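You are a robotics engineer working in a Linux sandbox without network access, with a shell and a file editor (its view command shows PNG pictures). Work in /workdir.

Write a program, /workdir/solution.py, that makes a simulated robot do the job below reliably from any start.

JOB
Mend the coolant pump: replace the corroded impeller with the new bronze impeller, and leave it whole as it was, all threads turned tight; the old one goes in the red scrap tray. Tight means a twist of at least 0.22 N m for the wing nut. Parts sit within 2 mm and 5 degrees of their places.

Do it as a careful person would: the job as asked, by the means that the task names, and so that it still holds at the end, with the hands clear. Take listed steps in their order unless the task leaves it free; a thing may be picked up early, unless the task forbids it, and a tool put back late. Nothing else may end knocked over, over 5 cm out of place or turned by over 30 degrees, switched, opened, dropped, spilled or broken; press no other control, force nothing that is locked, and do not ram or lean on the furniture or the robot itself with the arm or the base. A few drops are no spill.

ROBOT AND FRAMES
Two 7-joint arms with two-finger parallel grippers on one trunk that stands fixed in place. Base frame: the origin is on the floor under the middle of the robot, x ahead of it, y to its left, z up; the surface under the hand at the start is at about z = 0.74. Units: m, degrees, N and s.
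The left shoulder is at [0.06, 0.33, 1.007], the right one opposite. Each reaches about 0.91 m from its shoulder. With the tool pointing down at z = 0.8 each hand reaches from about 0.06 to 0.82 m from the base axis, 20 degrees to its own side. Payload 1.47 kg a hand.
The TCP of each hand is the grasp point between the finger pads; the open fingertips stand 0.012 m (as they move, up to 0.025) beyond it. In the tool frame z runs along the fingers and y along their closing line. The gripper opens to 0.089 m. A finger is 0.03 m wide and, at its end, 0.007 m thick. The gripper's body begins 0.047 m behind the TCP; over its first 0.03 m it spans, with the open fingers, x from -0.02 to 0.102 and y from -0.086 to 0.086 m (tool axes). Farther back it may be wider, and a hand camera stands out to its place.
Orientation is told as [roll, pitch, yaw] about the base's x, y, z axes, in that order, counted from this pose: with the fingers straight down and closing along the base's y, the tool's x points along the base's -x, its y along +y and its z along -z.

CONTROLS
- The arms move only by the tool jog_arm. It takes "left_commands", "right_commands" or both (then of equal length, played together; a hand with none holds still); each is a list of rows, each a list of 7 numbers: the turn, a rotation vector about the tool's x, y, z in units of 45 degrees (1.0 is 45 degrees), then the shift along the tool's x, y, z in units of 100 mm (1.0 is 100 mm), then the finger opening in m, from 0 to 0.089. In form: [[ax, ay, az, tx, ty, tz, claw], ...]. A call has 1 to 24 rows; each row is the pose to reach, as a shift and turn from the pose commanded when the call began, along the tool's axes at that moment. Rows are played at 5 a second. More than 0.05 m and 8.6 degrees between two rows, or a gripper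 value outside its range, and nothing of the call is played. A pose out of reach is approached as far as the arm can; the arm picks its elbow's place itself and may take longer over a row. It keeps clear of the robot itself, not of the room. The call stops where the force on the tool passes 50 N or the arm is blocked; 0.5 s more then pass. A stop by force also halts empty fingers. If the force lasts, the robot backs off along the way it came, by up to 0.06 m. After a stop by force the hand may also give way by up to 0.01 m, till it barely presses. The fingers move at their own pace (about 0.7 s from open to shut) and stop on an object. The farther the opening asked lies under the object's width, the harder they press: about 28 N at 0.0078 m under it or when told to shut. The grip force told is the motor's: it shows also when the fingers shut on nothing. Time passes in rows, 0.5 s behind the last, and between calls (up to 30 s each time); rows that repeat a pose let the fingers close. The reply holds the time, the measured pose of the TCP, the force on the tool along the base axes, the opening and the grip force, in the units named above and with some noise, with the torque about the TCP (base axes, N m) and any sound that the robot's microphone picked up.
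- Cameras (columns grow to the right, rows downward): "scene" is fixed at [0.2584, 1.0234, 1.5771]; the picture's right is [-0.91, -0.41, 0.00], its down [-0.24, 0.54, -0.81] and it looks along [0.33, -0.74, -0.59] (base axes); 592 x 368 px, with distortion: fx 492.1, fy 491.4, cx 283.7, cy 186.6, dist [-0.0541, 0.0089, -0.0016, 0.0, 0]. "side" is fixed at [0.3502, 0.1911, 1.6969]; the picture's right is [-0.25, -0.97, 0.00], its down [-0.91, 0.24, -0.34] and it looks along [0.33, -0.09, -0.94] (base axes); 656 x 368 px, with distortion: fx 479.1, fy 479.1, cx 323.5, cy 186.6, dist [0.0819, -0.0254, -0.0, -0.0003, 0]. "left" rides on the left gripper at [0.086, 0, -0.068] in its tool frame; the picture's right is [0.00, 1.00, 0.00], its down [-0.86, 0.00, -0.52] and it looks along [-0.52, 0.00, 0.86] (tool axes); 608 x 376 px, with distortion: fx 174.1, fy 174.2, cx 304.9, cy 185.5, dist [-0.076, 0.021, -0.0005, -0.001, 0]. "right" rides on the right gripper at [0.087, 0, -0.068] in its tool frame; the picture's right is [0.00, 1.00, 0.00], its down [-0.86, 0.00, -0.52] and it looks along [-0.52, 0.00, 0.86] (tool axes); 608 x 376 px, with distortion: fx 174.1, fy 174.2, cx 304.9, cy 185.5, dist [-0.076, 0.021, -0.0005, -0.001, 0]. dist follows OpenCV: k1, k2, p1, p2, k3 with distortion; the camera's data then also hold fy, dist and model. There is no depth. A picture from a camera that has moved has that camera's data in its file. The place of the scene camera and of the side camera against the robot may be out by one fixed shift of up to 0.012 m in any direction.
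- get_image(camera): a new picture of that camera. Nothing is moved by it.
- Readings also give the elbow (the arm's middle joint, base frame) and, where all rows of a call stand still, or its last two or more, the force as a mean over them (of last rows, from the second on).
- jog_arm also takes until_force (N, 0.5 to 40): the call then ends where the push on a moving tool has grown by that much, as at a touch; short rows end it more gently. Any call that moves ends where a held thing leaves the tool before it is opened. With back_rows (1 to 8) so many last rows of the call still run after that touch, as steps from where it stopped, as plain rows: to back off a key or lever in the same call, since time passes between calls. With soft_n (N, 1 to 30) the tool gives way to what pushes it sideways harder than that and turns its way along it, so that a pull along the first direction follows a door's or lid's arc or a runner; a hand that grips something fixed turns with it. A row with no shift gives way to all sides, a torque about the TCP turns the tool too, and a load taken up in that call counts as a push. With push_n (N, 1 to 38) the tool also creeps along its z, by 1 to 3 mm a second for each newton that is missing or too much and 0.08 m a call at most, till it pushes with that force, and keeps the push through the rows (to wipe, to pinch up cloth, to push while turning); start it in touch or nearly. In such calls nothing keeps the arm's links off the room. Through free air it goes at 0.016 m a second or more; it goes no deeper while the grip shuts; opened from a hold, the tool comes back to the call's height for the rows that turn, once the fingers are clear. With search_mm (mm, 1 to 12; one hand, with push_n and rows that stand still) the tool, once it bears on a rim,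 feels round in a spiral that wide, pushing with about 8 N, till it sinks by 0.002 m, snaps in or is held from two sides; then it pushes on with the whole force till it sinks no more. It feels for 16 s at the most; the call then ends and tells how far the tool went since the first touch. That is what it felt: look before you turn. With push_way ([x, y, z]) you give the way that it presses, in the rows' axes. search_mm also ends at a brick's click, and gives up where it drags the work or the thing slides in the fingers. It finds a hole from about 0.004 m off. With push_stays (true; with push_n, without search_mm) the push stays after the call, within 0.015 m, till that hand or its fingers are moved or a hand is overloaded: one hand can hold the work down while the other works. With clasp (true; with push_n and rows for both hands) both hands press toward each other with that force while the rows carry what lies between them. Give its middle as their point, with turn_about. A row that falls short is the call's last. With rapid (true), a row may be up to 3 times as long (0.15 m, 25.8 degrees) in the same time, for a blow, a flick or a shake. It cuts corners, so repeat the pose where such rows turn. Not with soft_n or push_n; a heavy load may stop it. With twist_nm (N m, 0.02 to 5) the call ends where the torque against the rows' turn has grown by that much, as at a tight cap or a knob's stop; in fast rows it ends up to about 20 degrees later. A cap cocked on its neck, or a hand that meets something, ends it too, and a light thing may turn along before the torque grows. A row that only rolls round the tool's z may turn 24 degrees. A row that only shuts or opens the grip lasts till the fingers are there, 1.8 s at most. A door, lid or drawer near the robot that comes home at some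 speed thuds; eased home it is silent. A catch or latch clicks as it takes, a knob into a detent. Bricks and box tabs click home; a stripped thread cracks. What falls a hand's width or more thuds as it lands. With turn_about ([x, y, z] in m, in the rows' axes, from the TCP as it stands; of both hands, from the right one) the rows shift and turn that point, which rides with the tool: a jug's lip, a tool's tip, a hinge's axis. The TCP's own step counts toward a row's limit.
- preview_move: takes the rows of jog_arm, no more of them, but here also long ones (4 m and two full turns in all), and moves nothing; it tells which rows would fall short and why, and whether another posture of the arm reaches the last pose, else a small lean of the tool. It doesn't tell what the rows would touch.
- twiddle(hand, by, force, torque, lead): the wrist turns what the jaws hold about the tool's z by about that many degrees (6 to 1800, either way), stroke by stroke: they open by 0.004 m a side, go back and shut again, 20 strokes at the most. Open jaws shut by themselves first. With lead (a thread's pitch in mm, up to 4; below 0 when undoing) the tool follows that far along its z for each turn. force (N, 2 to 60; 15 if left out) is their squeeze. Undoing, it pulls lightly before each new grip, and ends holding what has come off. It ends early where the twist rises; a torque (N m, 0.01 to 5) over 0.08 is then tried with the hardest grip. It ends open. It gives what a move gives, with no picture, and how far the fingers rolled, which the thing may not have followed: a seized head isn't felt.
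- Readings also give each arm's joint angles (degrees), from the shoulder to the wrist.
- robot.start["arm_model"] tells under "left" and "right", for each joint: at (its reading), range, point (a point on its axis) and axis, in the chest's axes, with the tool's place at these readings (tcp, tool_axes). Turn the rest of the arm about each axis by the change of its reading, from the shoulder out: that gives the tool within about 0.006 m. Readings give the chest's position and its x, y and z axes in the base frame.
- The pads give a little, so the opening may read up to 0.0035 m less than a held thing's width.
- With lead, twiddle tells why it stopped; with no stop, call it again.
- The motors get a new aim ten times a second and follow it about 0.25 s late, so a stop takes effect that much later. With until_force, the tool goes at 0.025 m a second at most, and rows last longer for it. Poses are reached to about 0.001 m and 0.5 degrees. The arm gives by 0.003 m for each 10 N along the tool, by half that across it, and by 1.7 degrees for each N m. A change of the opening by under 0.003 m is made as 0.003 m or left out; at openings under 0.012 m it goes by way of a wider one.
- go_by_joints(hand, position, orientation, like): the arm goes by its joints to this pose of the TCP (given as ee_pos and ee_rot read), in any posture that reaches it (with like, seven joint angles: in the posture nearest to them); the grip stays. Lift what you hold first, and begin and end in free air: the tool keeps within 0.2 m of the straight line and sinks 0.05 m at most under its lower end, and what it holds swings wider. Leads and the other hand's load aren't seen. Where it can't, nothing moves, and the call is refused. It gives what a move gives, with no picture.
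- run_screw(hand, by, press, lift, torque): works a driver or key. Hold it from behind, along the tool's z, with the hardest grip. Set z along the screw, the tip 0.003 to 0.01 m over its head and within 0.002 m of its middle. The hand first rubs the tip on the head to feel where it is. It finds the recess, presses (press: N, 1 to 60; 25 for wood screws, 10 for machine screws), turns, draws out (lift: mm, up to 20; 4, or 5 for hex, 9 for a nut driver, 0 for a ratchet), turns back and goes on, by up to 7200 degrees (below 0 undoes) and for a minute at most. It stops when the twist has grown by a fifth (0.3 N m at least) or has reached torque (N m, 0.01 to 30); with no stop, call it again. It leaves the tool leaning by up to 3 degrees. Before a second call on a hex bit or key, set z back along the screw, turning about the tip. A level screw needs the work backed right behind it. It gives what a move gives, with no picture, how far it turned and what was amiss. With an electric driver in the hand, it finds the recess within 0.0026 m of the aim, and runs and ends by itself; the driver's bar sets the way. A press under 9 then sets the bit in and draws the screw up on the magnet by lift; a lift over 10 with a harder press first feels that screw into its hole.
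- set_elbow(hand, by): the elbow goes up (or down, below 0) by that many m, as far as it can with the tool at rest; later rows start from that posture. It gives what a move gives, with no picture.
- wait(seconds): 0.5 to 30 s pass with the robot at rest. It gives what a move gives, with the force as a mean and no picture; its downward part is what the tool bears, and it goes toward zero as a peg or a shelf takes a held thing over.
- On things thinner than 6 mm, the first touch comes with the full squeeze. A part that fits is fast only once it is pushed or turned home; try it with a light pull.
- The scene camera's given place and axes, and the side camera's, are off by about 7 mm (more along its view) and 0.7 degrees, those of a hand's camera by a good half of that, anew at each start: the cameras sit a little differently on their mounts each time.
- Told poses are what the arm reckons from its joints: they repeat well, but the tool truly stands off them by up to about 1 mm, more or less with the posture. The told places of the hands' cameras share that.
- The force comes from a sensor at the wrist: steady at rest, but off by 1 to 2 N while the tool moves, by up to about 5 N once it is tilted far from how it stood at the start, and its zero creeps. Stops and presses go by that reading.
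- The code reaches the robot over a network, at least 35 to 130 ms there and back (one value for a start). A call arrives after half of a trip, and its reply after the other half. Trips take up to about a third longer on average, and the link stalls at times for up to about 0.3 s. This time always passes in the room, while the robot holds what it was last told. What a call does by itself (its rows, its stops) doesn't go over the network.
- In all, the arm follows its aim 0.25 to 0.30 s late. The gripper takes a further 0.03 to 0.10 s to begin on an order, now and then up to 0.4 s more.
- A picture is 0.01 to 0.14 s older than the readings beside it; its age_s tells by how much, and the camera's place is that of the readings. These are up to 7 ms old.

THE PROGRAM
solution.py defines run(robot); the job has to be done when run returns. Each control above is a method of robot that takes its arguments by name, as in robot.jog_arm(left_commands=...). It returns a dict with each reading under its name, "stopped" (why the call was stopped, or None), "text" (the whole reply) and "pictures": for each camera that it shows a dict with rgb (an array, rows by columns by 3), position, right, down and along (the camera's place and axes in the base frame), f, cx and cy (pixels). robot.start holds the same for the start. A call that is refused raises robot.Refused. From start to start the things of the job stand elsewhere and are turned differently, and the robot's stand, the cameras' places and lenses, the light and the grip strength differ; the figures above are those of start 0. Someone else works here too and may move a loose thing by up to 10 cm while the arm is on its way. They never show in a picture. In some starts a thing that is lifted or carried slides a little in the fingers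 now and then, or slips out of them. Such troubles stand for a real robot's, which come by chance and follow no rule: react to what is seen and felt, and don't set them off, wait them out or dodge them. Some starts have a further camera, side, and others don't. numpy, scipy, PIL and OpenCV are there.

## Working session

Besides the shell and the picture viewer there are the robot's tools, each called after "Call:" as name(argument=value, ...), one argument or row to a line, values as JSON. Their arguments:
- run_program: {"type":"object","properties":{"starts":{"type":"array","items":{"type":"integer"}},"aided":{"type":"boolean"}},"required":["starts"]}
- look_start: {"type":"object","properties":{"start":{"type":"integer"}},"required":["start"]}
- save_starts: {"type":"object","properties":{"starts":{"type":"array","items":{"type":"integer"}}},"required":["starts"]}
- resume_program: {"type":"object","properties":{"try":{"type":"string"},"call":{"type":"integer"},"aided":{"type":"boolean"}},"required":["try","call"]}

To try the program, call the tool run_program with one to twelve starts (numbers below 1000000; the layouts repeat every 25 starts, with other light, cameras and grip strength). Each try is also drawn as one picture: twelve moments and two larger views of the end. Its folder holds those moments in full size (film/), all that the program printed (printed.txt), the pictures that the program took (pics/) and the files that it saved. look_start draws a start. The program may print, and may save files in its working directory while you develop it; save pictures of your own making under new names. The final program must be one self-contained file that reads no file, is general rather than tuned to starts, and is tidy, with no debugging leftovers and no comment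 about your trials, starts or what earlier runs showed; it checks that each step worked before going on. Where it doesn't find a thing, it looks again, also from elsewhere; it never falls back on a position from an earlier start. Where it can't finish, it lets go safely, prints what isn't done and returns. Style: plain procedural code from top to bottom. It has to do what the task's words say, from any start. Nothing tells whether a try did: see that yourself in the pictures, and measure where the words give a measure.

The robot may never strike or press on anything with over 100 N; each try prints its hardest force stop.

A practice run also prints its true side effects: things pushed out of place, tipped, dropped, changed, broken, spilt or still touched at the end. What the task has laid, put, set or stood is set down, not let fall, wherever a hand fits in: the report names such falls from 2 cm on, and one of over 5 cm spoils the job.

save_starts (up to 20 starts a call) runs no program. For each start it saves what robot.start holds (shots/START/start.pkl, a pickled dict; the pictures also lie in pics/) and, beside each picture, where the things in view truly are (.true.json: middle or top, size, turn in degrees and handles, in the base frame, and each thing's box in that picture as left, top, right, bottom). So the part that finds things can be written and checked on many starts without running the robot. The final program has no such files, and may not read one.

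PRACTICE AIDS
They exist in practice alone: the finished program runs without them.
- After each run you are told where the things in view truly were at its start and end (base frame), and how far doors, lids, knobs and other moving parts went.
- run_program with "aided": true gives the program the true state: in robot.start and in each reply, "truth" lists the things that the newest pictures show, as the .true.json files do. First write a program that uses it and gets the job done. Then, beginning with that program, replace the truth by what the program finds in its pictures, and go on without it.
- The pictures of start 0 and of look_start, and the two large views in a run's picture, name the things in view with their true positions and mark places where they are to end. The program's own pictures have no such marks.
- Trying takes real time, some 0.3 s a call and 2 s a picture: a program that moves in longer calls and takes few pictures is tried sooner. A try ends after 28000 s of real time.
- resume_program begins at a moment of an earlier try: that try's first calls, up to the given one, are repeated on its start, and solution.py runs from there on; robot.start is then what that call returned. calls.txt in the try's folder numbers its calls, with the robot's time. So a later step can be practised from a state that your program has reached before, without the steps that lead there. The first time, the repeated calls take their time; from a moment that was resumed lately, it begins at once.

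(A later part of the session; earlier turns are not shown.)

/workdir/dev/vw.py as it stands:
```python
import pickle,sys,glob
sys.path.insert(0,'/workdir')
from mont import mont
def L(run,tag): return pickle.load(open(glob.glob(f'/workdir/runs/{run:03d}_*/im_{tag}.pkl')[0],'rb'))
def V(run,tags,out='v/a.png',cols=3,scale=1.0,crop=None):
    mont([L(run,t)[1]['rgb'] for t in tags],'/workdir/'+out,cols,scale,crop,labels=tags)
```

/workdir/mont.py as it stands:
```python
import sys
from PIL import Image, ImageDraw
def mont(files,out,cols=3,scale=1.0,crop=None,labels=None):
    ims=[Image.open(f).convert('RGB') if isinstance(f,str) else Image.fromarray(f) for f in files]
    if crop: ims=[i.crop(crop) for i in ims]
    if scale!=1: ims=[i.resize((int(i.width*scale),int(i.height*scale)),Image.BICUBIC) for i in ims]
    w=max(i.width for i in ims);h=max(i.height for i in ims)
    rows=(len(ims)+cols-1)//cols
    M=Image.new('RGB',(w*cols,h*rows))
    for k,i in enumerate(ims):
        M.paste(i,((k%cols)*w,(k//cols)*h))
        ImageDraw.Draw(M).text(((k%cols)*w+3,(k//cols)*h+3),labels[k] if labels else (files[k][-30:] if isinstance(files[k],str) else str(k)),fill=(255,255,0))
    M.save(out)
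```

Call:
run_program(
  starts=[24],
  aided=true,
)

```text
start 24: the program ran to its end; ended at 108 s after 46 calls; force stops 0; side effects: none; picture: runs/005_start24/film.png
truly, at the start (base frame, m): bronze impeller middle [0.672, 0.3, 0.754], turned 103.0 degrees; pump cover middle [0.621, 0.08, 0.824], turned -90.0 degrees; wing nut middle [0.676, 0.08, 0.822], turned -90.0 degrees; wing nut middle [0.577, 0.137, 0.822], turned -90.0 degrees; wing nut middle [0.577, 0.023, 0.822], turned -90.0 degrees; corroded impeller middle [0.61, 0.08, 0.797], turned -90.0 degrees; scrap top [0.531, -0.19, 0.744], turned -53.0 degrees; red scrap tray middle [0.531, -0.19, 0.755], turned -53.0 degrees
truly, at the end (base frame, m): bronze impeller middle [0.672, 0.3, 0.754], turned 103.0 degrees; pump cover middle [0.622, 0.08, 0.824], turned -90.0 degrees; wing nut middle [0.676, 0.08, 0.822], turned -90.0 degrees; wing nut middle [0.577, 0.137, 0.822], turned 19.0 degrees; wing nut middle [0.577, 0.023, 0.822], turned -90.0 degrees; corroded impeller middle [0.61, 0.08, 0.797], turned -90.0 degrees; scrap top [0.531, -0.19, 0.744], turned -53.0 degrees; red scrap tray middle [0.531, -0.19, 0.755], turned -53.0 degrees; leaflet middle [0.937, 0.005, 0.873], turned -97.0 degrees
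ed; the commanded pose now lies on the row's line, as far along as the tool got"]
0.089 t 30.9 p [0.4508, 0.2001, 0.7527] r [0.0, 0.0, 89.8] F [-0.8, 0.4, 1.4] T [-0.03, -0.06, 0.0] o 0.0889 g 0.1  stopped in row 20 (left hand): the force on the tool changed by as much as was asked; the commanded pose now lies on the row's line, as far along as the tool got
      ["stopped in row 20 (left hand): the force on the tool changed by as much as was asked; the commanded pose now lies on the row's line, as far along as the tool got"]
0.855 t 37.9 p [0.578, 0.1373, 0.8544] r [-0.4, 0.1, 90.4] F [4.3, -0.5, -0.1] T [-0.04, -0.09, 0.04] o 0.0036 g 25.7  
0.852 t 42.9 p [0.5782, 0.138, 0.8522] r [0.0, -0.1, 90.0] F [2.9, -0.6, 0.0] T [0.02, -0.09, 0.06] o 0.0036 g 25.7  
0.849 t 48.3 p [0.578, 0.1367, 0.8499] r [-0.3, 0.3, 90.1] F [2.5, 0.1, 1.0] T [-0.04, -0.04, 0.01] o 0.0036 g 24.9  
0.846 t 53.4 p [0.5781, 0.1373, 0.8478] r [-0.3, -0.1, 90.1] F [2.4, -0.2, 2.2] T [-0.03, -0.02, -0.01] o 0.0075 g 27.9  
0.843 t 58.2 p [0.578, 0.1379, 0.8428] r [0.0, 0.1, 90.1] F [3.5, -0.3, -0.1] T [-0.04, -0.04, -0.01] o 0.0161 g 27.8  
0.84 t 63.3 p [0.5782, 0.1377, 0.8396] r [-0.1, 0.2, 90.2] F [2.7, -0.4, -0.3] T [0.01, -0.03, -0.02] o 0.0161 g 28.1  
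tw t 72.3 p [0.5795, 0.1385, 0.8399] r [0.1, 0.3, -179.9] F [0.0, 0.1, -0.1] T [0.0, 0.01, -0.01] o 0.0247 g 0.0 [44.1, 26.6, -26.7, 106.7, 15.2, 49.9, 10.1] 
      ['fingers rolled: -90.0', 'strokes: 2']
[{'name': 'wing nut', 'centre': [0.676, 0.08, 0.822], 'size': [0.039, 0.016, 0.02], 'yaw': -90.0, 'tilt': 0, 'foot_top_z': [0.812, 0.832]}, {'name': 'wing nut', 'centre': [0.577, 0.137, 0.822], 'size': [0.039, 0.016, 0.02], 'yaw': -1.0, 'tilt': 0, 'foot_top_z': [0.812, 0.832]}, {'name': 'wing nut', 'centre': [0.577, 0.023, 0.822], 'size': [0.039, 0.016, 0.02], 'yaw': -90.0, 'tilt': 0, 'foot_top_z': [0.812, 0.832]}]
tw t 108.1 p [0.5777, 0.1385, 0.8413] r [0.0, 0.0, 179.7] F [0.1, 0.2, -0.1] T [-0.03, 0.02, -0.01] o 0.0252 g 0.1 [33.7, 24.6, -14.9, 106.9, 8.2, 49.5, 14.5] 
      ['fingers rolled: -360.0', 'strokes: 4']
[{'name': 'wing nut', 'centre': [0.676, 0.08, 0.822], 'size': [0.039, 0.016, 0.02], 'yaw': -90.0, 'tilt': 0, 'foot_top_z': [0.812, 0.832]}, {'name': 'wing nut', 'centre': [0.577, 0.137, 0.822], 'size': [0.039, 0.016, 0.02], 'yaw': 19.0, 'tilt': 0, 'foot_top_z': [0.812, 0.832]}, {'name': 'wing nut', 'centre': [0.577, 0.023, 0.822], 'size': [0.039, 0.016, 0.02], 'yaw': -90.0, 'tilt': 0, 'foot_top_z': [0.812, 0.832]}]
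```

```bash
cd /workdir; grep -v "^   " runs/005_start24/printed.txt | head -6 | cut -c1-130; cat runs/005_start24/calls.txt | tail -5 | cut -c1-200; cd dev; python3 -c "
from vw import *
V(5,['z0.852','z0.84','t0','t1'],'v/b.png',cols=4,scale=4,crop=(250,150,360,270))
"
```

```text
0.0 t 9.3 p [0.4496, 0.1996, 0.7648] r [-0.1, -0.2, 90.3] F [0.1, 0.1, 0.3] T [-0.02, -0.01, 0.0] o 0.0 g 22.4  stopped in row 8 (
0.016 t 12.9 p [0.4507, 0.1997, 0.7656] r [0.2, 0.0, 89.8] F [-0.1, 0.1, 0.5] T [-0.01, 0.02, -0.01] o 0.0161 g 0.1  stopped in ro
0.03 t 16.5 p [0.4498, 0.2003, 0.7653] r [0.2, 0.0, 90.2] F [-0.2, 0.2, 0.6] T [-0.04, -0.01, 0.0] o 0.0299 g 0.0  stopped in row 
0.045 t 20.5 p [0.45, 0.1993, 0.7638] r [-0.2, -0.1, 89.7] F [0.0, 0.2, 0.6] T [-0.03, 0.03, -0.01] o 0.0447 g 0.4  stopped in row
0.06 t 24.9 p [0.4502, 0.2001, 0.7615] r [0.1, 0.1, 90.3] F [-0.4, 0.1, 0.6] T [0.01, -0.02, 0.0] o 0.0601 g 0.0  stopped in row 1
0.089 t 30.9 p [0.4508, 0.2001, 0.7527] r [0.0, 0.0, 89.8] F [-0.8, 0.4, 1.4] T [-0.03, -0.06, 0.0] o 0.0889 g 0.1  stopped in row
42 64.9 s jog_arm
43 72.3 s twiddle
44 72.5 s get_image
45 108.1 s twiddle
46 108.2 s get_image
```

View /workdir/v/b.png

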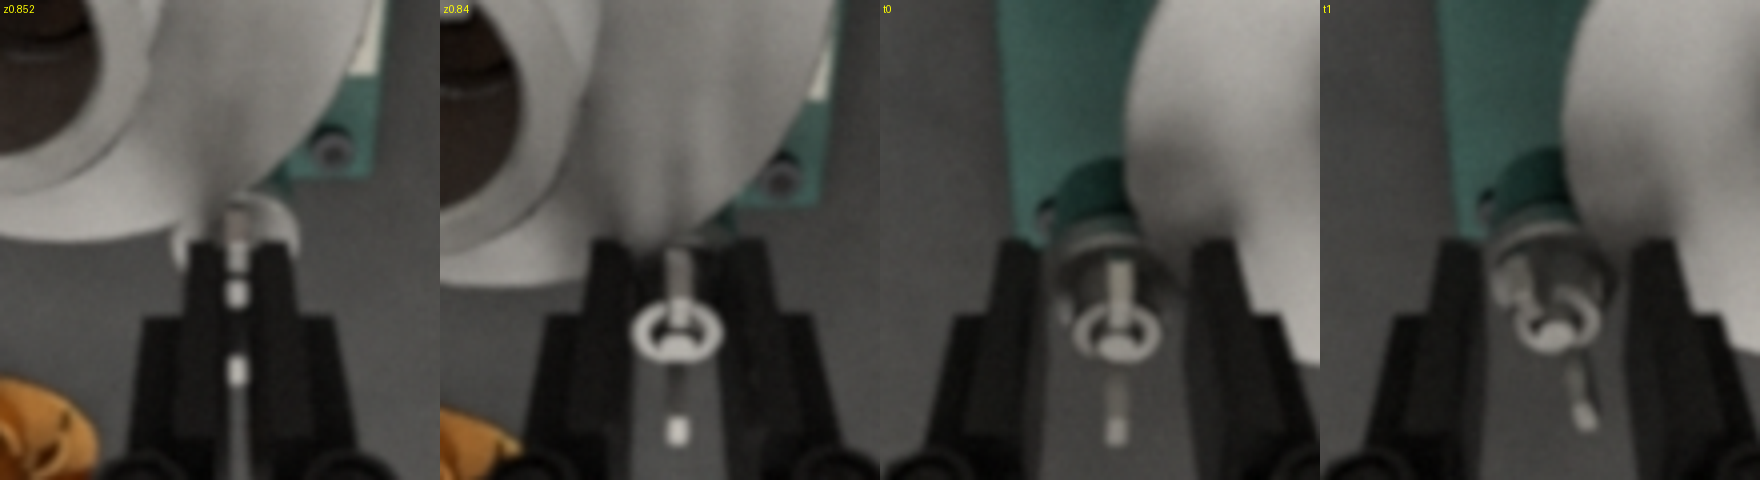

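```bash
cd /workdir; cat > dev/base.py <<'E'
import pickle, time
import numpy as np
import cv2
from scipy.spatial.transform import Rotation as Rot

DOWN = np.diag([-1.0, 1.0, -1.0])
S = {}
CMD = {}
GRIP = {}
np.set_printoptions(precision=4, suppress=True, linewidth=200)

def note(r):
    S['r'] = r
    return r

def init(robot):
    S['robot'] = robot; note(robot.start)
    for h in ('left', 'right'):
        CMD[h] = pose(h); GRIP[h] = min(0.089, S['r'][h + '_opening'] + 0.0003)
        if S['r'][h + '_gripper_force'] > 5: GRIP[h] = 0.0

def pose(hand):
    r = S['r']
    return np.array(r[hand + '_ee_pos']), Rot.from_euler('xyz', r[hand + '_ee_rot'], degrees=True).as_matrix() @ DOWN

def ori(yaw, pitch=0.0, roll=0.0):
    return Rot.from_euler('xyz', [roll, pitch, 0], degrees=True).as_matrix() @ Rot.from_euler('z', yaw, degrees=True).as_matrix() @ DOWN

def show(hand, tag='', j=False):
    r = S['r']
    p, R = pose(hand)
    e = np.round((p - CMD[hand][0]) * 1000, 1); w = np.round(Rot.from_matrix(R @ CMD[hand][1].T).as_rotvec(degrees=True), 1)
    print(tag, 't', r['t'], 'p', r[hand+'_ee_pos'], r[hand+'_ee_rot'], 'e', e, w, 'F', r[hand+'_force'], 'T', r[hand+'_ft_torque'], 'o', r[hand+'_opening'], r[hand+'_gripper_force'], r[hand+'_joint angles'] if j else '')
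    ex = [l[:S.get('cut', 110)] for l in r['text'].split('\n') if not l.startswith(('t:', 'left_', 'right_', 'chest', 'left joints allow', 'right joints allow'))]
    if ex: print('     ', ex)

def play(hand, way, **kw):
    """way: list of (p, R, grip)"""
    for i in range(0, len(way), 24):
        part = way[i:i + 24]
        p0, R0 = CMD[hand]
        rows = [[*map(float, Rot.from_matrix(R0.T @ R).as_rotvec(degrees=True) / 45), *map(float, R0.T @ (p - p0) * 10), float(g)] for p, R, g in part]
        r = note(S['robot'].jog_arm(**{hand + '_commands': rows}, **kw))
        CMD[hand] = part[-1][:2]; GRIP[hand] = part[-1][2]
        if r['stopped']:
            CMD[hand] = pose(hand)
            return r
    return r

def line(a, b, g, step=0.03, astep=8.0):
    (p0, R0), (p, R) = a, b
    w = Rot.from_matrix(R0.T @ R).as_rotvec(degrees=True)
    n = int(max(1, np.ceil(np.linalg.norm(p - p0) / step), np.ceil(np.linalg.norm(w) / astep)))
    return [(p0 + (p - p0) * k / n, R0 @ Rot.from_rotvec(w * k / n, degrees=True).as_matrix(), g) for k in range(1, n + 1)]

def move(hand, p=None, R=None, grip=None, step=0.03, astep=8.0, hold=0, **kw):
    g = GRIP[hand] if grip is None else grip
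    p0, R0 = CMD[hand]
    way = line((p0, R0), (p0 if p is None else np.array(p, float), R0 if R is None else R), g, step, astep)
    return play(hand, way + [way[-1]] * hold, **kw)

def snap(cam, tag):
    r = S['robot'].get_image(camera=cam)
    pic = r['pictures'][cam]
    if 'truth' in r: S['truth'] = r['truth']
    pickle.dump((dict({k: v for k, v in S['r'].items() if k != 'pictures'}, truth=r.get('truth')), pic), open(f'im_{tag}.pkl', 'wb'))
    return pic

def tr(name, near=None):
    T = [t for t in S['r'].get('truth', []) if t['name'] == name]
    if near is not None: T = sorted(T, key=lambda t: np.hypot(*(np.array(t['centre'][:2]) - near[:2])))[:1]
    return [(t['centre'], t['yaw'], t['tilt']) for t in T]
E
cat > dev/e3.py <<'E'
def run(robot):
    init(robot)
    h = 'left'
    r = move('right', [0.35,-0.35,1.05])
    n = np.array([0.577, 0.1372, 0])
    move(h, n + [0, 0, 0.88], ori(90), grip=0.046); show(h)
    move(h, hold=3); show(h)
    note(robot.wait(seconds=2)); show(h)
    for k in range(4):
        move(h, CMD[h][0] + [0.0003, 0, -0.0003]); show(h)
    for k in range(4):
        move(h, CMD[h][0] - [0.0003, 0, -0.0003]); show(h)
    z = 0.8405
    move(h, n + [0, 0, z], ori(90), step=0.01); show(h)
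    for k in range(14):
        move(h, grip=0.0); show(h, 'grip')
        way = [(n + [0, 0, z + 0.000625 * i / 8], ori(90 + 22.5 * i), 0.0) for i in range(1, 9)]
        z += 0.000625
        play(h, way); show(h, f'{k}'); print('        ', tr('wing nut', n))
        move(h, n + [0,0,z+0.002], hold=2); show(h, 'pull')
        if S['r']['left_force'][2] > -2.0: break
        move(h, n + [0,0,z])
        move(h, grip=0.046)
        play(h, [(n + [0, 0, z], ori(270 - 22.5 * i), 0.046) for i in range(1, 9)])
    snap(h, 'a')
E
cat dev/base.py dev/e3.py > solution.py
```

```text
(no output)
```

Call:
run_program(
  starts=[24],
  aided=true,
)

```text
start 24: the program ran to its end; ended at 69 s after 47 calls; force stops 0; side effects: pm nut1 is still touched; picture: runs/006_start24/film.png
truly, at the start (base frame, m): bronze impeller middle [0.672, 0.3, 0.754], turned 103.0 degrees; pump cover middle [0.621, 0.08, 0.824], turned -90.0 degrees; wing nut middle [0.676, 0.08, 0.822], turned -90.0 degrees; wing nut middle [0.577, 0.137, 0.822], turned -90.0 degrees; wing nut middle [0.577, 0.023, 0.822], turned -90.0 degrees; corroded impeller middle [0.61, 0.08, 0.797], turned -90.0 degrees; scrap top [0.531, -0.19, 0.744], turned -53.0 degrees; red scrap tray middle [0.531, -0.19, 0.755], turned -53.0 degrees
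truly, at the end (base frame, m): bronze impeller middle [0.672, 0.3, 0.754], turned 103.0 degrees; pump cover middle [0.622, 0.08, 0.824], turned -90.0 degrees; wing nut middle [0.676, 0.08, 0.822], turned -90.0 degrees; wing nut middle [0.577, 0.137, 0.825], turned -110.0 degrees; wing nut middle [0.577, 0.023, 0.822], turned -90.0 degrees; corroded impeller middle [0.61, 0.08, 0.797], turned -90.0 degrees; scrap top [0.531, -0.19, 0.744], turned -53.0 degrees; red scrap tray middle [0.531, -0.19, 0.755], turned -53.0 degrees; leaflet middle [0.937, 0.005, 0.873], turned -97.0 degrees
8, -2.6] T [0.04, -0.1, -0.02] o 0.0161 27.5 
grip t 28.4 p [0.5781, 0.1373, 0.841] [-0.3, 0.0, 89.8] e [ 1.1  0.1 -0.1] [-0.  -0.3 -0.2] F [2.4, -0.3, -0.1] T [-0.01, -0.07, 0.01] o 0.0161 27.7 
1 t 30.7 p [0.5779, 0.1378, 0.8416] [0.4, 0.0, -89.8] e [ 0.9  0.6 -0.1] [ 0.  -0.4  0.2] F [3.3, 0.7, -0.1] T [-0.15, -0.14, -0.05] o 0.0151 28.0 
         [([0.577, 0.137, 0.823], -110.0, 0)]
pull t 31.9 p [0.5779, 0.1378, 0.8416] [0.3, 0.1, -89.8] e [ 0.9  0.6 -2.1] [ 0.1 -0.3  0.2] F [5.6, 0.3, -4.0] T [-0.14, -0.15, -0.05] o 0.0151 27.5 
grip t 37.4 p [0.578, 0.137, 0.842] [-0.2, -0.1, 90.0] e [ 1.  -0.2  0.2] [ 0.1 -0.2 -0. ] F [2.4, 0.3, -0.1] T [0.04, -0.17, -0.02] o 0.0151 28.4 
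2 t 39.7 p [0.5781, 0.1401, 0.8427] [0.3, -0.1, -89.8] e [1.1 2.9 0.3] [-0.1 -0.3  0.2] F [5.2, 3.3, -0.1] T [-0.05, 0.02, 0.0] o 0.0151 28.0 
         [([0.577, 0.137, 0.824], 70.0, 0)]
pull t 40.9 p [0.5781, 0.1401, 0.8427] [0.4, -0.1, -89.9] e [ 1.1  2.9 -1.7] [-0.1 -0.4  0.1] F [5.5, 2.5, -3.4] T [-0.04, -0.06, -0.01] o 0.0151 28.0 
grip t 47.0 p [0.5779, 0.1371, 0.8418] [-0.3, 0.1, 90.0] e [ 0.9 -0.1 -0.6] [-0.1 -0.3  0. ] F [2.6, -0.2, -0.1] T [-0.03, -0.1, -0.02] o 0.0151 27.7 
3 t 49.3 p [0.5782, 0.1402, 0.8424] [0.4, -0.1, -89.9] e [ 1.2  3.  -0.6] [-0.1 -0.4  0.1] F [4.8, 2.8, -0.1] T [0.0, 0.0, -0.02] o 0.0151 27.5 
         [([0.577, 0.137, 0.824], -110.0, 0)]
pull t 50.6 p [0.5781, 0.1402, 0.8424] [0.4, -0.1, -89.9] e [ 1.1  3.  -2.6] [-0.1 -0.4  0.1] F [4.9, 2.4, -3.8] T [-0.02, -0.09, -0.03] o 0.0151 27.6 
grip t 56.2 p [0.578, 0.1371, 0.8433] [-0.2, 0.1, 89.9] e [ 1.  -0.1  0.3] [-0.1 -0.2 -0.1] F [2.6, -1.0, 0.4] T [0.02, -0.12, -0.03] o 0.0151 27.8 
4 t 58.6 p [0.5782, 0.1402, 0.8441] [0.3, 0.0, -90.0] e [1.2 3.  0.5] [-0.  -0.3  0. ] F [2.7, 2.6, 0.8] T [0.04, -0.01, -0.04] o 0.0151 28.1 
         [([0.577, 0.137, 0.825], 70.0, 0)]
pull t 59.9 p [0.5782, 0.1402, 0.8441] [0.3, 0.0, -89.9] e [ 1.2  3.  -1.5] [ 0.  -0.3  0.1] F [4.5, 2.1, -3.1] T [-0.04, -0.06, -0.04] o 0.0151 28.1 
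grip t 65.6 p [0.5782, 0.137, 0.8437] [-0.2, 0.0, 89.8] e [ 1.2 -0.2  0.1] [-0.  -0.2 -0.2] F [2.6, -0.3, -0.3] T [-0.01, -0.06, -0.01] o 0.0151 28.2 
5 t 67.8 p [0.5782, 0.1401, 0.8446] [0.3, 0.1, -89.9] e [1.2 2.9 0.4] [ 0.1 -0.3  0.1] F [4.3, 3.0, -0.1] T [0.02, -0.02, -0.03] o 0.0151 27.9 
         [([0.577, 0.137, 0.825], -110.0, 0)]
pull t 69.1 p [0.5782, 0.1401, 0.8447] [0.3, 0.1, -89.9] e [ 1.2  2.9 -1.5] [ 0.1 -0.3  0.1] F [4.7, 2.4, -1.4] T [0.02, -0.06, -0.02] o 0.0151 28.2
```

```bash
cd /workdir; cat runs/006*/printed.txt | cut -c1-200 | head -40
```

```text
 t 5.5 p [0.5772, 0.1376, 0.8793] [0.1, -0.1, 90.1] e [ 0.2  0.4 -0.7] [0.1 0.1 0.1] F [0.5, 0.0, 0.5] T [0.03, 0.06, 0.0] o 0.046 0.0 
 t 6.9 p [0.5765, 0.1374, 0.8796] [0.0, -0.2, 89.9] e [-0.5  0.2 -0.4] [ 0.2 -0.  -0.1] F [0.0, 0.3, 0.1] T [-0.03, 0.01, 0.0] o 0.0463 0.0 
 t 9.5 p [0.5765, 0.1374, 0.8795] [0.0, -0.2, 89.9] e [-0.5  0.2 -0.5] [ 0.2 -0.  -0.1] F [-0.1, 0.1, 0.0] T [-0.01, -0.01, 0.0] o 0.0463 0.0 
 t 10.4 p [0.5765, 0.1374, 0.8795] [0.0, -0.2, 89.9] e [-0.8  0.2 -0.2] [ 0.2 -0.  -0.1] F [-0.1, 0.2, 0.0] T [-0.02, 0.0, 0.0] o 0.0463 0.1 
 t 11.3 p [0.5776, 0.1376, 0.8796] [0.0, -0.2, 90.0] e [0.  0.4 0.2] [ 0.2 -0.  -0. ] F [-0.2, 0.1, 0.0] T [-0.02, -0.01, 0.0] o 0.046 0.1 
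 t 12.1 p [0.5776, 0.1376, 0.8796] [0.0, -0.2, 90.0] e [-0.3  0.4  0.5] [ 0.2 -0.  -0. ] F [-0.2, 0.2, -0.1] T [-0.03, -0.02, 0.0] o 0.046 0.0 
 t 13.0 p [0.5773, 0.1377, 0.8786] [0.0, -0.2, 90.0] e [-0.9  0.5 -0.2] [ 0.2 -0.  -0. ] F [-0.2, 0.2, 0.1] T [-0.03, -0.02, 0.0] o 0.046 0.1 
 t 13.9 p [0.5773, 0.1377, 0.8787] [0.0, -0.2, 90.0] e [-0.6  0.5 -0.4] [ 0.2 -0.  -0. ] F [-0.1, 0.2, 0.1] T [-0.02, -0.01, -0.01] o 0.046 0.1 
 t 14.7 p [0.5773, 0.1376, 0.8797] [0.0, -0.2, 90.0] e [-0.3  0.4  0.3] [ 0.2 -0.  -0. ] F [-0.1, 0.1, -0.1] T [-0.01, -0.02, -0.01] o 0.0463 0.0 
 t 15.6 p [0.5773, 0.1376, 0.8797] [0.0, -0.2, 90.0] e [0.  0.4 0. ] [ 0.2 -0.  -0. ] F [-0.1, 0.1, -0.1] T [-0.01, -0.01, -0.01] o 0.0463 0.1 
 t 16.5 p [0.5765, 0.1371, 0.8797] [0.0, -0.2, 89.9] e [-0.5 -0.1 -0.3] [ 0.2 -0.  -0.1] F [0.0, 0.1, 0.0] T [-0.01, 0.0, 0.0] o 0.046 0.1 
 t 17.9 p [0.5768, 0.1369, 0.8404] [0.0, -0.2, 90.0] e [-0.2 -0.3 -0.1] [ 0.2 -0.   0. ] F [0.1, 0.2, 0.2] T [-0.02, 0.02, 0.0] o 0.046 0.1 
grip t 19.4 p [0.5779, 0.137, 0.8411] [-0.2, -0.1, 90.0] e [ 0.9 -0.2  0.6] [ 0.1 -0.2 -0. ] F [3.0, -0.2, 0.0] T [-0.05, -0.04, 0.0] o 0.0161 27.9 
0 t 21.7 p [0.5779, 0.1401, 0.8417] [0.3, 0.1, -89.9] e [0.9 2.9 0.6] [ 0.1 -0.3  0.1] F [4.1, 2.2, 0.3] T [0.05, -0.02, -0.04] o 0.0161 28.1 
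         [([0.577, 0.137, 0.822], 88.0, 0)]
pull t 22.9 p [0.5779, 0.1401, 0.8417] [0.3, 0.1, -89.9] e [ 0.9  2.9 -1.4] [ 0.1 -0.3  0.1] F [3.9, 1.8, -2.6] T [0.04, -0.1, -0.02] o 0.0161 27.5 
grip t 28.4 p [0.5781, 0.1373, 0.841] [-0.3, 0.0, 89.8] e [ 1.1  0.1 -0.1] [-0.  -0.3 -0.2] F [2.4, -0.3, -0.1] T [-0.01, -0.07, 0.01] o 0.0161 27.7 
1 t 30.7 p [0.5779, 0.1378, 0.8416] [0.4, 0.0, -89.8] e [ 0.9  0.6 -0.1] [ 0.  -0.4  0.2] F [3.3, 0.7, -0.1] T [-0.15, -0.14, -0.05] o 0.0151 28.0 
         [([0.577, 0.137, 0.823], -110.0, 0)]
pull t 31.9 p [0.5779, 0.1378, 0.8416] [0.3, 0.1, -89.8] e [ 0.9  0.6 -2.1] [ 0.1 -0.3  0.2] F [5.6, 0.3, -4.0] T [-0.14, -0.15, -0.05] o 0.0151 27.5 
grip t 37.4 p [0.578, 0.137, 0.842] [-0.2, -0.1, 90.0] e [ 1.  -0.2  0.2] [ 0.1 -0.2 -0. ] F [2.4, 0.3, -0.1] T [0.04, -0.17, -0.02] o 0.0151 28.4 
2 t 39.7 p [0.5781, 0.1401, 0.8427] [0.3, -0.1, -89.8] e [1.1 2.9 0.3] [-0.1 -0.3  0.2] F [5.2, 3.3, -0.1] T [-0.05, 0.02, 0.0] o 0.0151 28.0 
         [([0.577, 0.137, 0.824], 70.0, 0)]
pull t 40.9 p [0.5781, 0.1401, 0.8427] [0.4, -0.1, -89.9] e [ 1.1  2.9 -1.7] [-0.1 -0.4  0.1] F [5.5, 2.5, -3.4] T [-0.04, -0.06, -0.01] o 0.0151 28.0 
grip t 47.0 p [0.5779, 0.1371, 0.8418] [-0.3, 0.1, 90.0] e [ 0.9 -0.1 -0.6] [-0.1 -0.3  0. ] F [2.6, -0.2, -0.1] T [-0.03, -0.1, -0.02] o 0.0151 27.7 
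3 t 49.3 p [0.5782, 0.1402, 0.8424] [0.4, -0.1, -89.9] e [ 1.2  3.  -0.6] [-0.1 -0.4  0.1] F [4.8, 2.8, -0.1] T [0.0, 0.0, -0.02] o 0.0151 27.5 
         [([0.577, 0.137, 0.824], -110.0, 0)]
pull t 50.6 p [0.5781, 0.1402, 0.8424] [0.4, -0.1, -89.9] e [ 1.1  3.  -2.6] [-0.1 -0.4  0.1] F [4.9, 2.4, -3.8] T [-0.02, -0.09, -0.03] o 0.0151 27.6 
grip t 56.2 p [0.578, 0.1371, 0.8433] [-0.2, 0.1, 89.9] e [ 1.  -0.1  0.3] [-0.1 -0.2 -0.1] F [2.6, -1.0, 0.4] T [0.02, -0.12, -0.03] o 0.0151 27.8 
4 t 58.6 p [0.5782, 0.1402, 0.8441] [0.3, 0.0, -90.0] e [1.2 3.  0.5] [-0.  -0.3  0. ] F [2.7, 2.6, 0.8] T [0.04, -0.01, -0.04] o 0.0151 28.1 
         [([0.577, 0.137, 0.825], 70.0, 0)]
pull t 59.9 p [0.5782, 0.1402, 0.8441] [0.3, 0.0, -89.9] e [ 1.2  3.  -1.5] [ 0.  -0.3  0.1] F [4.5, 2.1, -3.1] T [-0.04, -0.06, -0.04] o 0.0151 28.1 
grip t 65.6 p [0.5782, 0.137, 0.8437] [-0.2, 0.0, 89.8] e [ 1.2 -0.2  0.1] [-0.  -0.2 -0.2] F [2.6, -0.3, -0.3] T [-0.01, -0.06, -0.01] o 0.0151 28.2 
5 t 67.8 p [0.5782, 0.1401, 0.8446] [0.3, 0.1, -89.9] e [1.2 2.9 0.4] [ 0.1 -0.3  0.1] F [4.3, 3.0, -0.1] T [0.02, -0.02, -0.03] o 0.0151 27.9 
         [([0.577, 0.137, 0.825], -110.0, 0)]
pull t 69.1 p [0.5782, 0.1401, 0.8447] [0.3, 0.1, -89.9] e [ 1.2  2.9 -1.5] [ 0.1 -0.3  0.1] F [4.7, 2.4, -1.4] T [0.02, -0.06, -0.02] o 0.0151 28.2 
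```

```bash
cd /workdir; cat > dev/e4.py <<'E'
def run(robot):
    init(robot)
    h = 'left'
    n = np.array([0.5783, 0.1386, 0])
    z = 0.8443
    for k in range(6,22):
        move(h, grip=0.046)
        move(h, n + [0,0,z])
        play(h, [(n + [0, 0, z], ori(270 - 22.5 * i), 0.046) for i in range(1, 9)])
        move(h, grip=0.0); p0 = pose(h)[0]; f0=S['r']['left_force']
        way = [(n + [0, 0, z + 0.000625 * i / 8], ori(90 + 22.5 * i), 0.0) for i in range(1, 9)]
        z += 0.000625
        play(h, way); p1 = pose(h)[0]; f1=S['r']['left_force']; t1 = tr('wing nut', n)
        move(h, n + [0,0,z+0.004], hold=2); p2 = pose(h)[0]; f2=S['r']['left_force']
        print(k, p0, f0, p1, f1, p2[2], f2[2], t1, tr('wing nut', n)[0][0][2])
        if f2[2] > -2.0: break
        move(h, n + [0,0,z])
    snap(h, 'a')
    move(h, n + [0,0,z+0.02], hold=2, step=0.004); show(h); print(tr('wing nut', n))
    snap(h, 'b')
    move(h, n + [0,0.03,z+0.03], hold=2, step=0.01); show(h)
    snap(h, 'c')
E
cat dev/base.py dev/e4.py > solution.py
```

```text
(no output)
```

Call:
resume_program(
  try="runs/006_start24",
  call=47,
  aided=true,
)

```text
start 24: the program ran to its end; ended at 156 s after 60 calls; force stops 0; side effects: pm nut1 is still touched; picture: runs/007_start24/film.png
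truly, at the start (base frame, m): bronze impeller middle [0.672, 0.3, 0.754], turned 103.0 degrees; pump cover middle [0.621, 0.08, 0.824], turned -90.0 degrees; wing nut middle [0.676, 0.08, 0.822], turned -90.0 degrees; wing nut middle [0.577, 0.137, 0.822], turned -90.0 degrees; wing nut middle [0.577, 0.023, 0.822], turned -90.0 degrees; corroded impeller middle [0.61, 0.08, 0.797], turned -90.0 degrees; scrap top [0.531, -0.19, 0.744], turned -53.0 degrees; red scrap tray middle [0.531, -0.19, 0.755], turned -53.0 degrees
truly, at the end (base frame, m): bronze impeller middle [0.672, 0.3, 0.754], turned 103.0 degrees; pump cover middle [0.622, 0.08, 0.824], turned -90.0 degrees; wing nut middle [0.676, 0.08, 0.822], turned -90.0 degrees; wing nut middle [0.576, 0.161, 0.86], turned -109.0 degrees; wing nut middle [0.577, 0.023, 0.822], turned -90.0 degrees; corroded impeller middle [0.61, 0.08, 0.797], turned -90.0 degrees; scrap top [0.531, -0.19, 0.744], turned -53.0 degrees; red scrap tray middle [0.531, -0.19, 0.755], turned -53.0 degrees; leaflet middle [0.937, 0.005, 0.873], turned -97.0 degrees
6 [0.5781 0.136  0.8464] [1.7, 0.7, 1.5] [0.5782 0.1413 0.847 ] [1.3, 7.3, 2.4] 0.847 -5.0 [([0.577, 0.137, 0.826], 71.0, 0)] 0.826
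7 [0.578  0.1361 0.847 ] [1.8, 0.6, 0.9] [0.5782 0.141  0.8476] [1.8, 7.3, 2.8] 0.8476 -5.3 [([0.577, 0.137, 0.827], -109.0, 0)] 0.827
8 [0.578  0.1354 0.8477] [3.2, -0.5, 0.1] [0.5783 0.1418 0.8483] [0.5, 7.4, 1.3] 0.8483 -6.2 [([0.577, 0.137, 0.827], 71.0, 0)] 0.827
9 [0.5783 0.1361 0.8475] [2.7, 0.3, 0.0] [0.5782 0.1409 0.8483] [2.1, 7.5, 0.1] 0.8484 -7.5 [([0.577, 0.137, 0.828], -109.0, 0)] 0.828
10 [0.5779 0.1352 0.8478] [3.0, -0.7, 0.1] [0.5783 0.1416 0.8485] [1.4, 7.4, -0.1] 0.8485 -7.5 [([0.577, 0.137, 0.829], 71.0, 0)] 0.829
11 [0.5781 0.1351 0.8492] [2.7, -0.4, -0.1] [0.5783 0.1421 0.8499] [0.7, 7.0, 1.6] 0.8499 -6.0 [([0.577, 0.137, 0.829], -109.0, 0)] 0.829
12 [0.5779 0.1361 0.8495] [2.6, 0.2, 0.1] [0.5782 0.1407 0.8502] [2.8, 6.0, 0.3] 0.8526 -2.5 [([0.577, 0.137, 0.83], 72.0, 1)] 0.832
13 [0.5777 0.1354 0.8504] [2.7, -0.3, 0.4] [0.5781 0.1413 0.8507] [3.1, 5.9, 0.2] 0.8537 -1.7 [([0.577, 0.137, 0.83], -108.0, 1)] 0.832
 t 154.3 p [0.577, 0.1353, 0.8701] [-0.4, -0.2, -90.1] e [-1.3 -3.3  0.8] [-0.2  0.4 -0.1] F [0.1, 0.1, -0.2] T [-0.02, 0.02, -0.02] o 0.0151 28.0 
[([0.576, 0.13, 0.849], -109.0, 1)]
 t 156.3 p [0.5774, 0.1658, 0.881] [-0.3, -0.2, -90.1] e [-0.9 -2.8  1.7] [-0.2  0.3 -0.1] F [0.2, 0.1, -0.1] T [-0.02, 0.03, -0.01] o 0.0151 28.0
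```

```bash
cd /workdir; cat >> dev/base.py <<'E'

SH = {'left': np.array([0.06, 0.33, 1.007]), 'right': np.array([0.06, -0.33, 1.007])}
def leaned(hand, p, yaw, lean):
    d = np.array([p[0] - SH[hand][0], p[1] - SH[hand][1], 0]); d /= np.linalg.norm(d)
    return Rot.from_rotvec(np.cross(d, [0, 0, 1]) * lean, degrees=True).as_matrix() @ ori(yaw)

def preview(hand, p, R):
    p0, R0 = CMD[hand]
    rows = [[*map(float, Rot.from_matrix(R0.T @ R).as_rotvec(degrees=True) / 45), *map(float, R0.T @ (np.array(p) - p0) * 10), GRIP[hand]]]
    return S['robot'].preview_move(**{hand + '_commands': rows})
E
cat > dev/e5.py <<'E'
def run(robot):
    init(robot)
    h = 'right'
    r = move('left', [0.35,0.35,1.05])
    n = np.array([0.726, -0.02, 0])
    move(h, [0.65,-0.05,0.92], ori(-90))
    r = preview(h, n + [0,0,0.84], ori(-90)); print({k:v for k,v in r.items()})
    for lean in (2,3,4,5,6,8):
        R = leaned(h, n, -90, lean)
        p = n + [0,0,0.862] - R[:,2]*0.02
        t = preview(h, p, R)['text']
        move(h, p, R, hold=2); show(h, lean, True); print(t[:200])
    for yaw in (-135,-180,-225,-270,-300,-225,-135,-45,0,20):
        R = leaned(h, n, yaw, 7)
        p = n + [0,0,0.862] - R[:,2]*0.02
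        move(h, p, R, hold=0); show(h, yaw, True)
E
cat dev/base.py dev/e5.py > solution.py
```

```text
(no output)
```

Call:
run_program(
  starts=[5],
  aided=true,
)

```text
start 5: the program ran to its end; ended at 34 s after 25 calls; force stops 0; side effects: none; picture: runs/008_start5/film.png
truly, at the start (base frame, m): bronze impeller middle [0.706, 0.14, 0.754], turned -150.0 degrees; pump cover middle [0.672, -0.02, 0.824], turned -90.0 degrees; wing nut middle [0.726, -0.02, 0.822], turned -90.0 degrees; wing nut middle [0.627, 0.037, 0.822], turned -90.0 degrees; wing nut middle [0.627, -0.077, 0.822], turned -90.0 degrees; corroded impeller middle [0.66, -0.02, 0.797], turned -90.0 degrees; scrap top [0.681, -0.258, 0.744], turned -78.0 degrees
truly, at the end (base frame, m): bronze impeller middle [0.706, 0.14, 0.754], turned -150.0 degrees; pump cover middle [0.672, -0.02, 0.824], turned -90.0 degrees; wing nut middle [0.726, -0.02, 0.822], turned -90.0 degrees; wing nut middle [0.627, 0.037, 0.822], turned -90.0 degrees; wing nut middle [0.627, -0.077, 0.822], turned -90.0 degrees; corroded impeller middle [0.66, -0.02, 0.797], turned -90.0 degrees; scrap top [0.681, -0.258, 0.744], turned -78.0 degrees; red scrap tray middle [0.681, -0.258, 0.755], turned -78.0 degrees; leaflet middle [0.989, -0.078, 0.873], turned -92.0 degrees
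-0.1  0.6 -0.1] F [-0.1, 0.1, 0.0] T [-0.02, -0.01, 0.0] o 0.0887 0.0 [32.7, 57.4, -18.4, 45.7, 16.4, 74.3, -70.6]
every row is in reach
6 t 11.6 p [0.7107, -0.0267, 0.888] [5.3, 2.5, -90.0] e [-13.4  -5.8   6.1] [-0.   0.1 -0.1] F [0.0, -0.1, 0.2] T [0.02, 0.01, 0.0] o 0.0887 0.1 [33.9, 54.6, -18.7, 51.3, 16.3, 70.2, -71.2]
every row is in reach
8 t 12.9 p [0.7103, -0.0268, 0.8878] [7.0, 3.0, -89.9] e [-13.2  -5.6   6. ] [-0.4  0.3 -0.1] F [0.0, -0.2, 0.3] T [0.03, 0.01, 0.01] o 0.0887 0.0 [35.1, 52.0, -19.1, 56.7, 16.3, 65.9, -71.6]
every row is in reach
-135 t 14.7 p [0.7106, -0.0272, 0.8883] [2.2, 6.3, -135.0] e [-13.2  -6.2   6.4] [-0.   0.3 -0.1] F [0.1, 0.0, 0.3] T [0.0, 0.01, 0.01] o 0.0887 0.2 [37.1, 54.1, -24.6, 53.9, 21.5, 68.9, -28.5]
-180 t 16.5 p [0.7107, -0.0265, 0.8881] [-2.9, 6.2, 179.8] e [-13.1  -5.5   6.2] [-0.1  0.1 -0. ] F [-0.5, -0.3, 0.4] T [0.03, -0.05, 0.0] o 0.0887 0.1 [41.0, 56.0, -33.3, 53.6, 29.3, 70.3, 13.7]
-225 t 18.4 p [0.7113, -0.0269, 0.8887] [-6.2, 2.1, 134.7] e [-12.5  -5.9   6.8] [-0.1  0.5 -0.2] F [0.0, 0.0, 0.3] T [-0.01, 0.01, 0.01] o 0.0887 0.0 [42.6, 57.6, -38.1, 52.4, 33.7, 72.1, 57.4]
-270 t 20.2 p [0.7105, -0.0261, 0.8885] [-6.1, -3.0, 90.0] e [-13.3  -5.1   6.6] [ 0.1  0.3 -0.2] F [0.0, -0.2, 0.2] T [0.04, 0.02, 0.01] o 0.0887 0.1 [44.6, 58.6, -42.8, 52.9, 37.9, 72.8, 100.9]
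-300 t 21.6 p [0.7107, -0.0262, 0.888] [-3.9, -5.5, 60.1] e [-13.1  -5.2   6.1] [-0.1  0.2 -0.1] F [-0.4, -0.1, -0.1] T [0.03, -0.05, 0.01] o 0.0887 0.1 [46.5, 60.7, -48.7, 52.1, 43.3, 74.6, 129.3]
-225 t 24.2 p [0.7107, -0.0271, 0.8888] [-6.5, 2.4, 135.1] e [-13.1  -6.1   6.9] [-0.1  0.1  0.2] F [0.2, 0.1, 0.2] T [0.0, 0.04, 0.0] o 0.0887 0.1 [42.6, 56.7, -36.9, 53.7, 32.5, 70.9, 57.2]
-135 t 27.2 p [0.7104, -0.0266, 0.8889] [2.2, 6.3, -134.9] e [-13.4  -5.6   7. ] [-0.   0.3 -0. ] F [-0.3, -0.3, 0.5] T [0.04, -0.02, 0.0] o 0.0887 0.0 [36.9, 54.1, -24.1, 53.7, 21.1, 69.0, -28.3]
-45 t 30.4 p [0.7107, -0.0261, 0.8889] [6.5, -2.3, -45.1] e [-13.1  -5.1   7. ] [0.  0.1 0. ] F [0.2, -0.5, 0.4] T [0.07, 0.03, 0.01] o 0.0887 0.1 [30.2, 52.2, -10.2, 54.4, 8.9, 67.2, -113.7]
0 t 32.2 p [0.7103, -0.0266, 0.888] [2.9, -6.1, -0.1] e [-13.5  -5.6   6.1] [-0.1  0.2  0.1] F [0.1, -0.2, 0.1] T [0.03, 0.02, 0.0] o 0.0887 0.1 [27.4, 51.8, -4.7, 54.8, 4.0, 66.7, -156.7]
20 t 33.8 p [0.7107, -0.0267, 0.8886] [0.7, -6.8, 20.0] e [-13.1  -5.7   6.7] [0.  0.2 0. ] F [-0.1, -0.4, 0.8] T [0.06, 0.0, 0.0] o 0.0887 0.0 [25.3, 51.8, -0.7, 54.6, 0.7, 66.8, -175.3]
```

```bash
cd /workdir; cat runs/008*/printed.txt | sed 's/F \[.*T \[[^]]*\]//' | cut -c1-500 | head -12
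```

```text
{'stopped': None, 'text': 'right hand would fall short: row 1 (row 1: the arm is stretched; short by 0.022 m and 0.0 degrees; no clear posture reaches the last pose from here; it does with the tool turned by [11.0, -11.0, 0.0] degrees about the base axes)', 'right hand would fall short': 'row 1 (row 1: the arm is stretched; short by 0.022 m and 0.0 degrees; no clear posture reaches the last pose from here; it does with the tool turned by [11.0, -11.0, 0.0] degrees about the base axes)', 'truth':
2 t 6.5 p [0.7117, -0.0257, 0.8876] [1.5, 0.6, -90.1] e [-13.7  -5.4   5.6] [-0.2  0.3 -0.1]  o 0.0887 0.1 [29.0, 70.6, -22.6, 20.6, 21.3, 88.7, -68.7]
      ['right hand out of reach, approached as far as the arm can: row 3 (row 3: the arm is stretched; short by 0.016 ']
right hand would fall short: row 1 (row 1: the arm is stretched; short by 0.016 m and 0.0 degrees; no clear posture reaches the last pose from here; it does with the tool turned by [11.0, -11.0, 0.0] 
3 t 7.7 p [0.7115, -0.0255, 0.8882] [2.5, 1.1, -90.1] e [-13.6  -5.1   6.2] [-0.2  0.2 -0.1]  o 0.0887 0.0 [31.2, 61.9, -18.0, 37.0, 16.1, 80.0, -69.6]
every row is in reach
4 t 9.0 p [0.7116, -0.0258, 0.8886] [3.6, 1.7, -90.0] e [-13.1  -5.2   6.6] [ 0.   0.  -0.1]  o 0.0887 0.1 [32.4, 58.4, -18.4, 43.7, 16.2, 75.7, -70.3]
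every row is in reach
5 t 10.3 p [0.7113, -0.0258, 0.8882] [3.9, 2.0, -90.0] e [-13.1  -5.1   6.3] [-0.1  0.6 -0.1]  o 0.0887 0.0 [32.7, 57.4, -18.4, 45.7, 16.4, 74.3, -70.6]
every row is in reach
6 t 11.6 p [0.7107, -0.0267, 0.888] [5.3, 2.5, -90.0] e [-13.4  -5.8   6.1] [-0.   0.1 -0.1]  o 0.0887 0.1 [33.9, 54.6, -18.7, 51.3, 16.3, 70.2, -71.2]
every row is in reach
```

```bash
cd /workdir; python3 - <<'E'
s=open('dev/base.py').read()
s=s.replace("if r['stopped']:\n            CMD","if r['stopped'] or 'out of reach' in r['text']:\n            CMD")
s+='''
def stretch(hand, p, R):
    v = p - 0.247 * R[:, 2] - SH[hand]
    a = v @ R[:, 2]
    return np.hypot(a, np.sqrt(v @ v - a * a) - 0.076)

TIP = 0.025
def need_lean(hand, tip):
    for lean in np.arange(0, 30, 0.5):
        R = leaned(hand, tip, 0, lean)
        if stretch(hand, tip - TIP * R[:, 2], R) < 0.638: return lean
    return 30

def at(hand, tip, yaw, lean=0.0, up=0.006):
    tip = np.array(tip, float)
    R = leaned(hand, tip, yaw, lean)
    return tip + [0, 0, up] - (TIP - up) * R[:, 2], R

def touch(hand, depth, f=3, step=0.001):
    p, R = CMD[hand]
    return move(hand, p - [0, 0, depth], step=step, until_force=f)
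'''
open('dev/base.py','w').write(s)
E
cat > dev/e6.py <<'E'
def unscrew(h, n, y0, park):
    z = 0.8155
    lean = need_lean(h, np.array([*n, z + 0.03]))
    print('lean', lean)
    move(h, *at(h, [*n, 0.86], y0, lean), grip=0.046)
    move(h, *at(h, [*n, z], y0, lean), step=0.012); show(h, 'down', True)
    for k in range(14):
        way = [(*at(h, [*n, z], y0, lean), 0.021)]
        z += 0.000625 * (k < 13)
        way += [(*at(h, [*n, z], y0 + 208 * i / 10, lean), 0.021) for i in range(1, 11)]
        way += [(*way[-1][:2], 0.046)]
        way += [(*at(h, [*n, z], y0 + 208 * i / 10, lean), 0.046) for i in range(9, -1, -1)]
        if lean:
            way = [w for a, b in zip([CMD[h] + (0,)] + way, way) for w in line(a[:2], b[:2], b[2], astep=24)]
            play(h, way, rapid=True)
        else: play(h, way)
        print(k, S['r']['t'], tr('wing nut', np.array(n)), S['r']['stopped'])
    move(h, grip=0.0); show(h, 'grip'); 
    move(h, CMD[h][0] + [0, 0, 0.02], step=0.004); show(h, 'lift'); print(tr('wing nut', np.array(n)))
    snap(h, f'n{n[1]}')
    p, R = CMD[h]
    move(h, p + [0,0,0.02])
    move(h, [*park, p[2] + 0.02])
    move(h, [*park, 0.772])
    touch(h, 0.015); show(h, 'set')
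    move(h, grip=0.046)
    move(h, [*park, 0.89]); print(tr('wing nut', np.array(park)))

def run(robot):
    init(robot)
    h = 'right'
    r = move('left', [0.35,0.35,1.05])
    move(h, [0.6,-0.05,0.92], ori(-90))
    move(h, [0.6,-0.05,0.92], ori(-200))
    move(h, [0.6,-0.05,0.92], ori(-270))
    unscrew(h, (0.726, -0.02), -270, (0.50, -0.12))
    unscrew(h, (0.627, 0.037), -270, (0.50, -0.05))
    unscrew(h, (0.627, -0.077), -270, (0.50, 0.02))
E
cat dev/base.py dev/e6.py > solution.py
```

```text
(no output)
```

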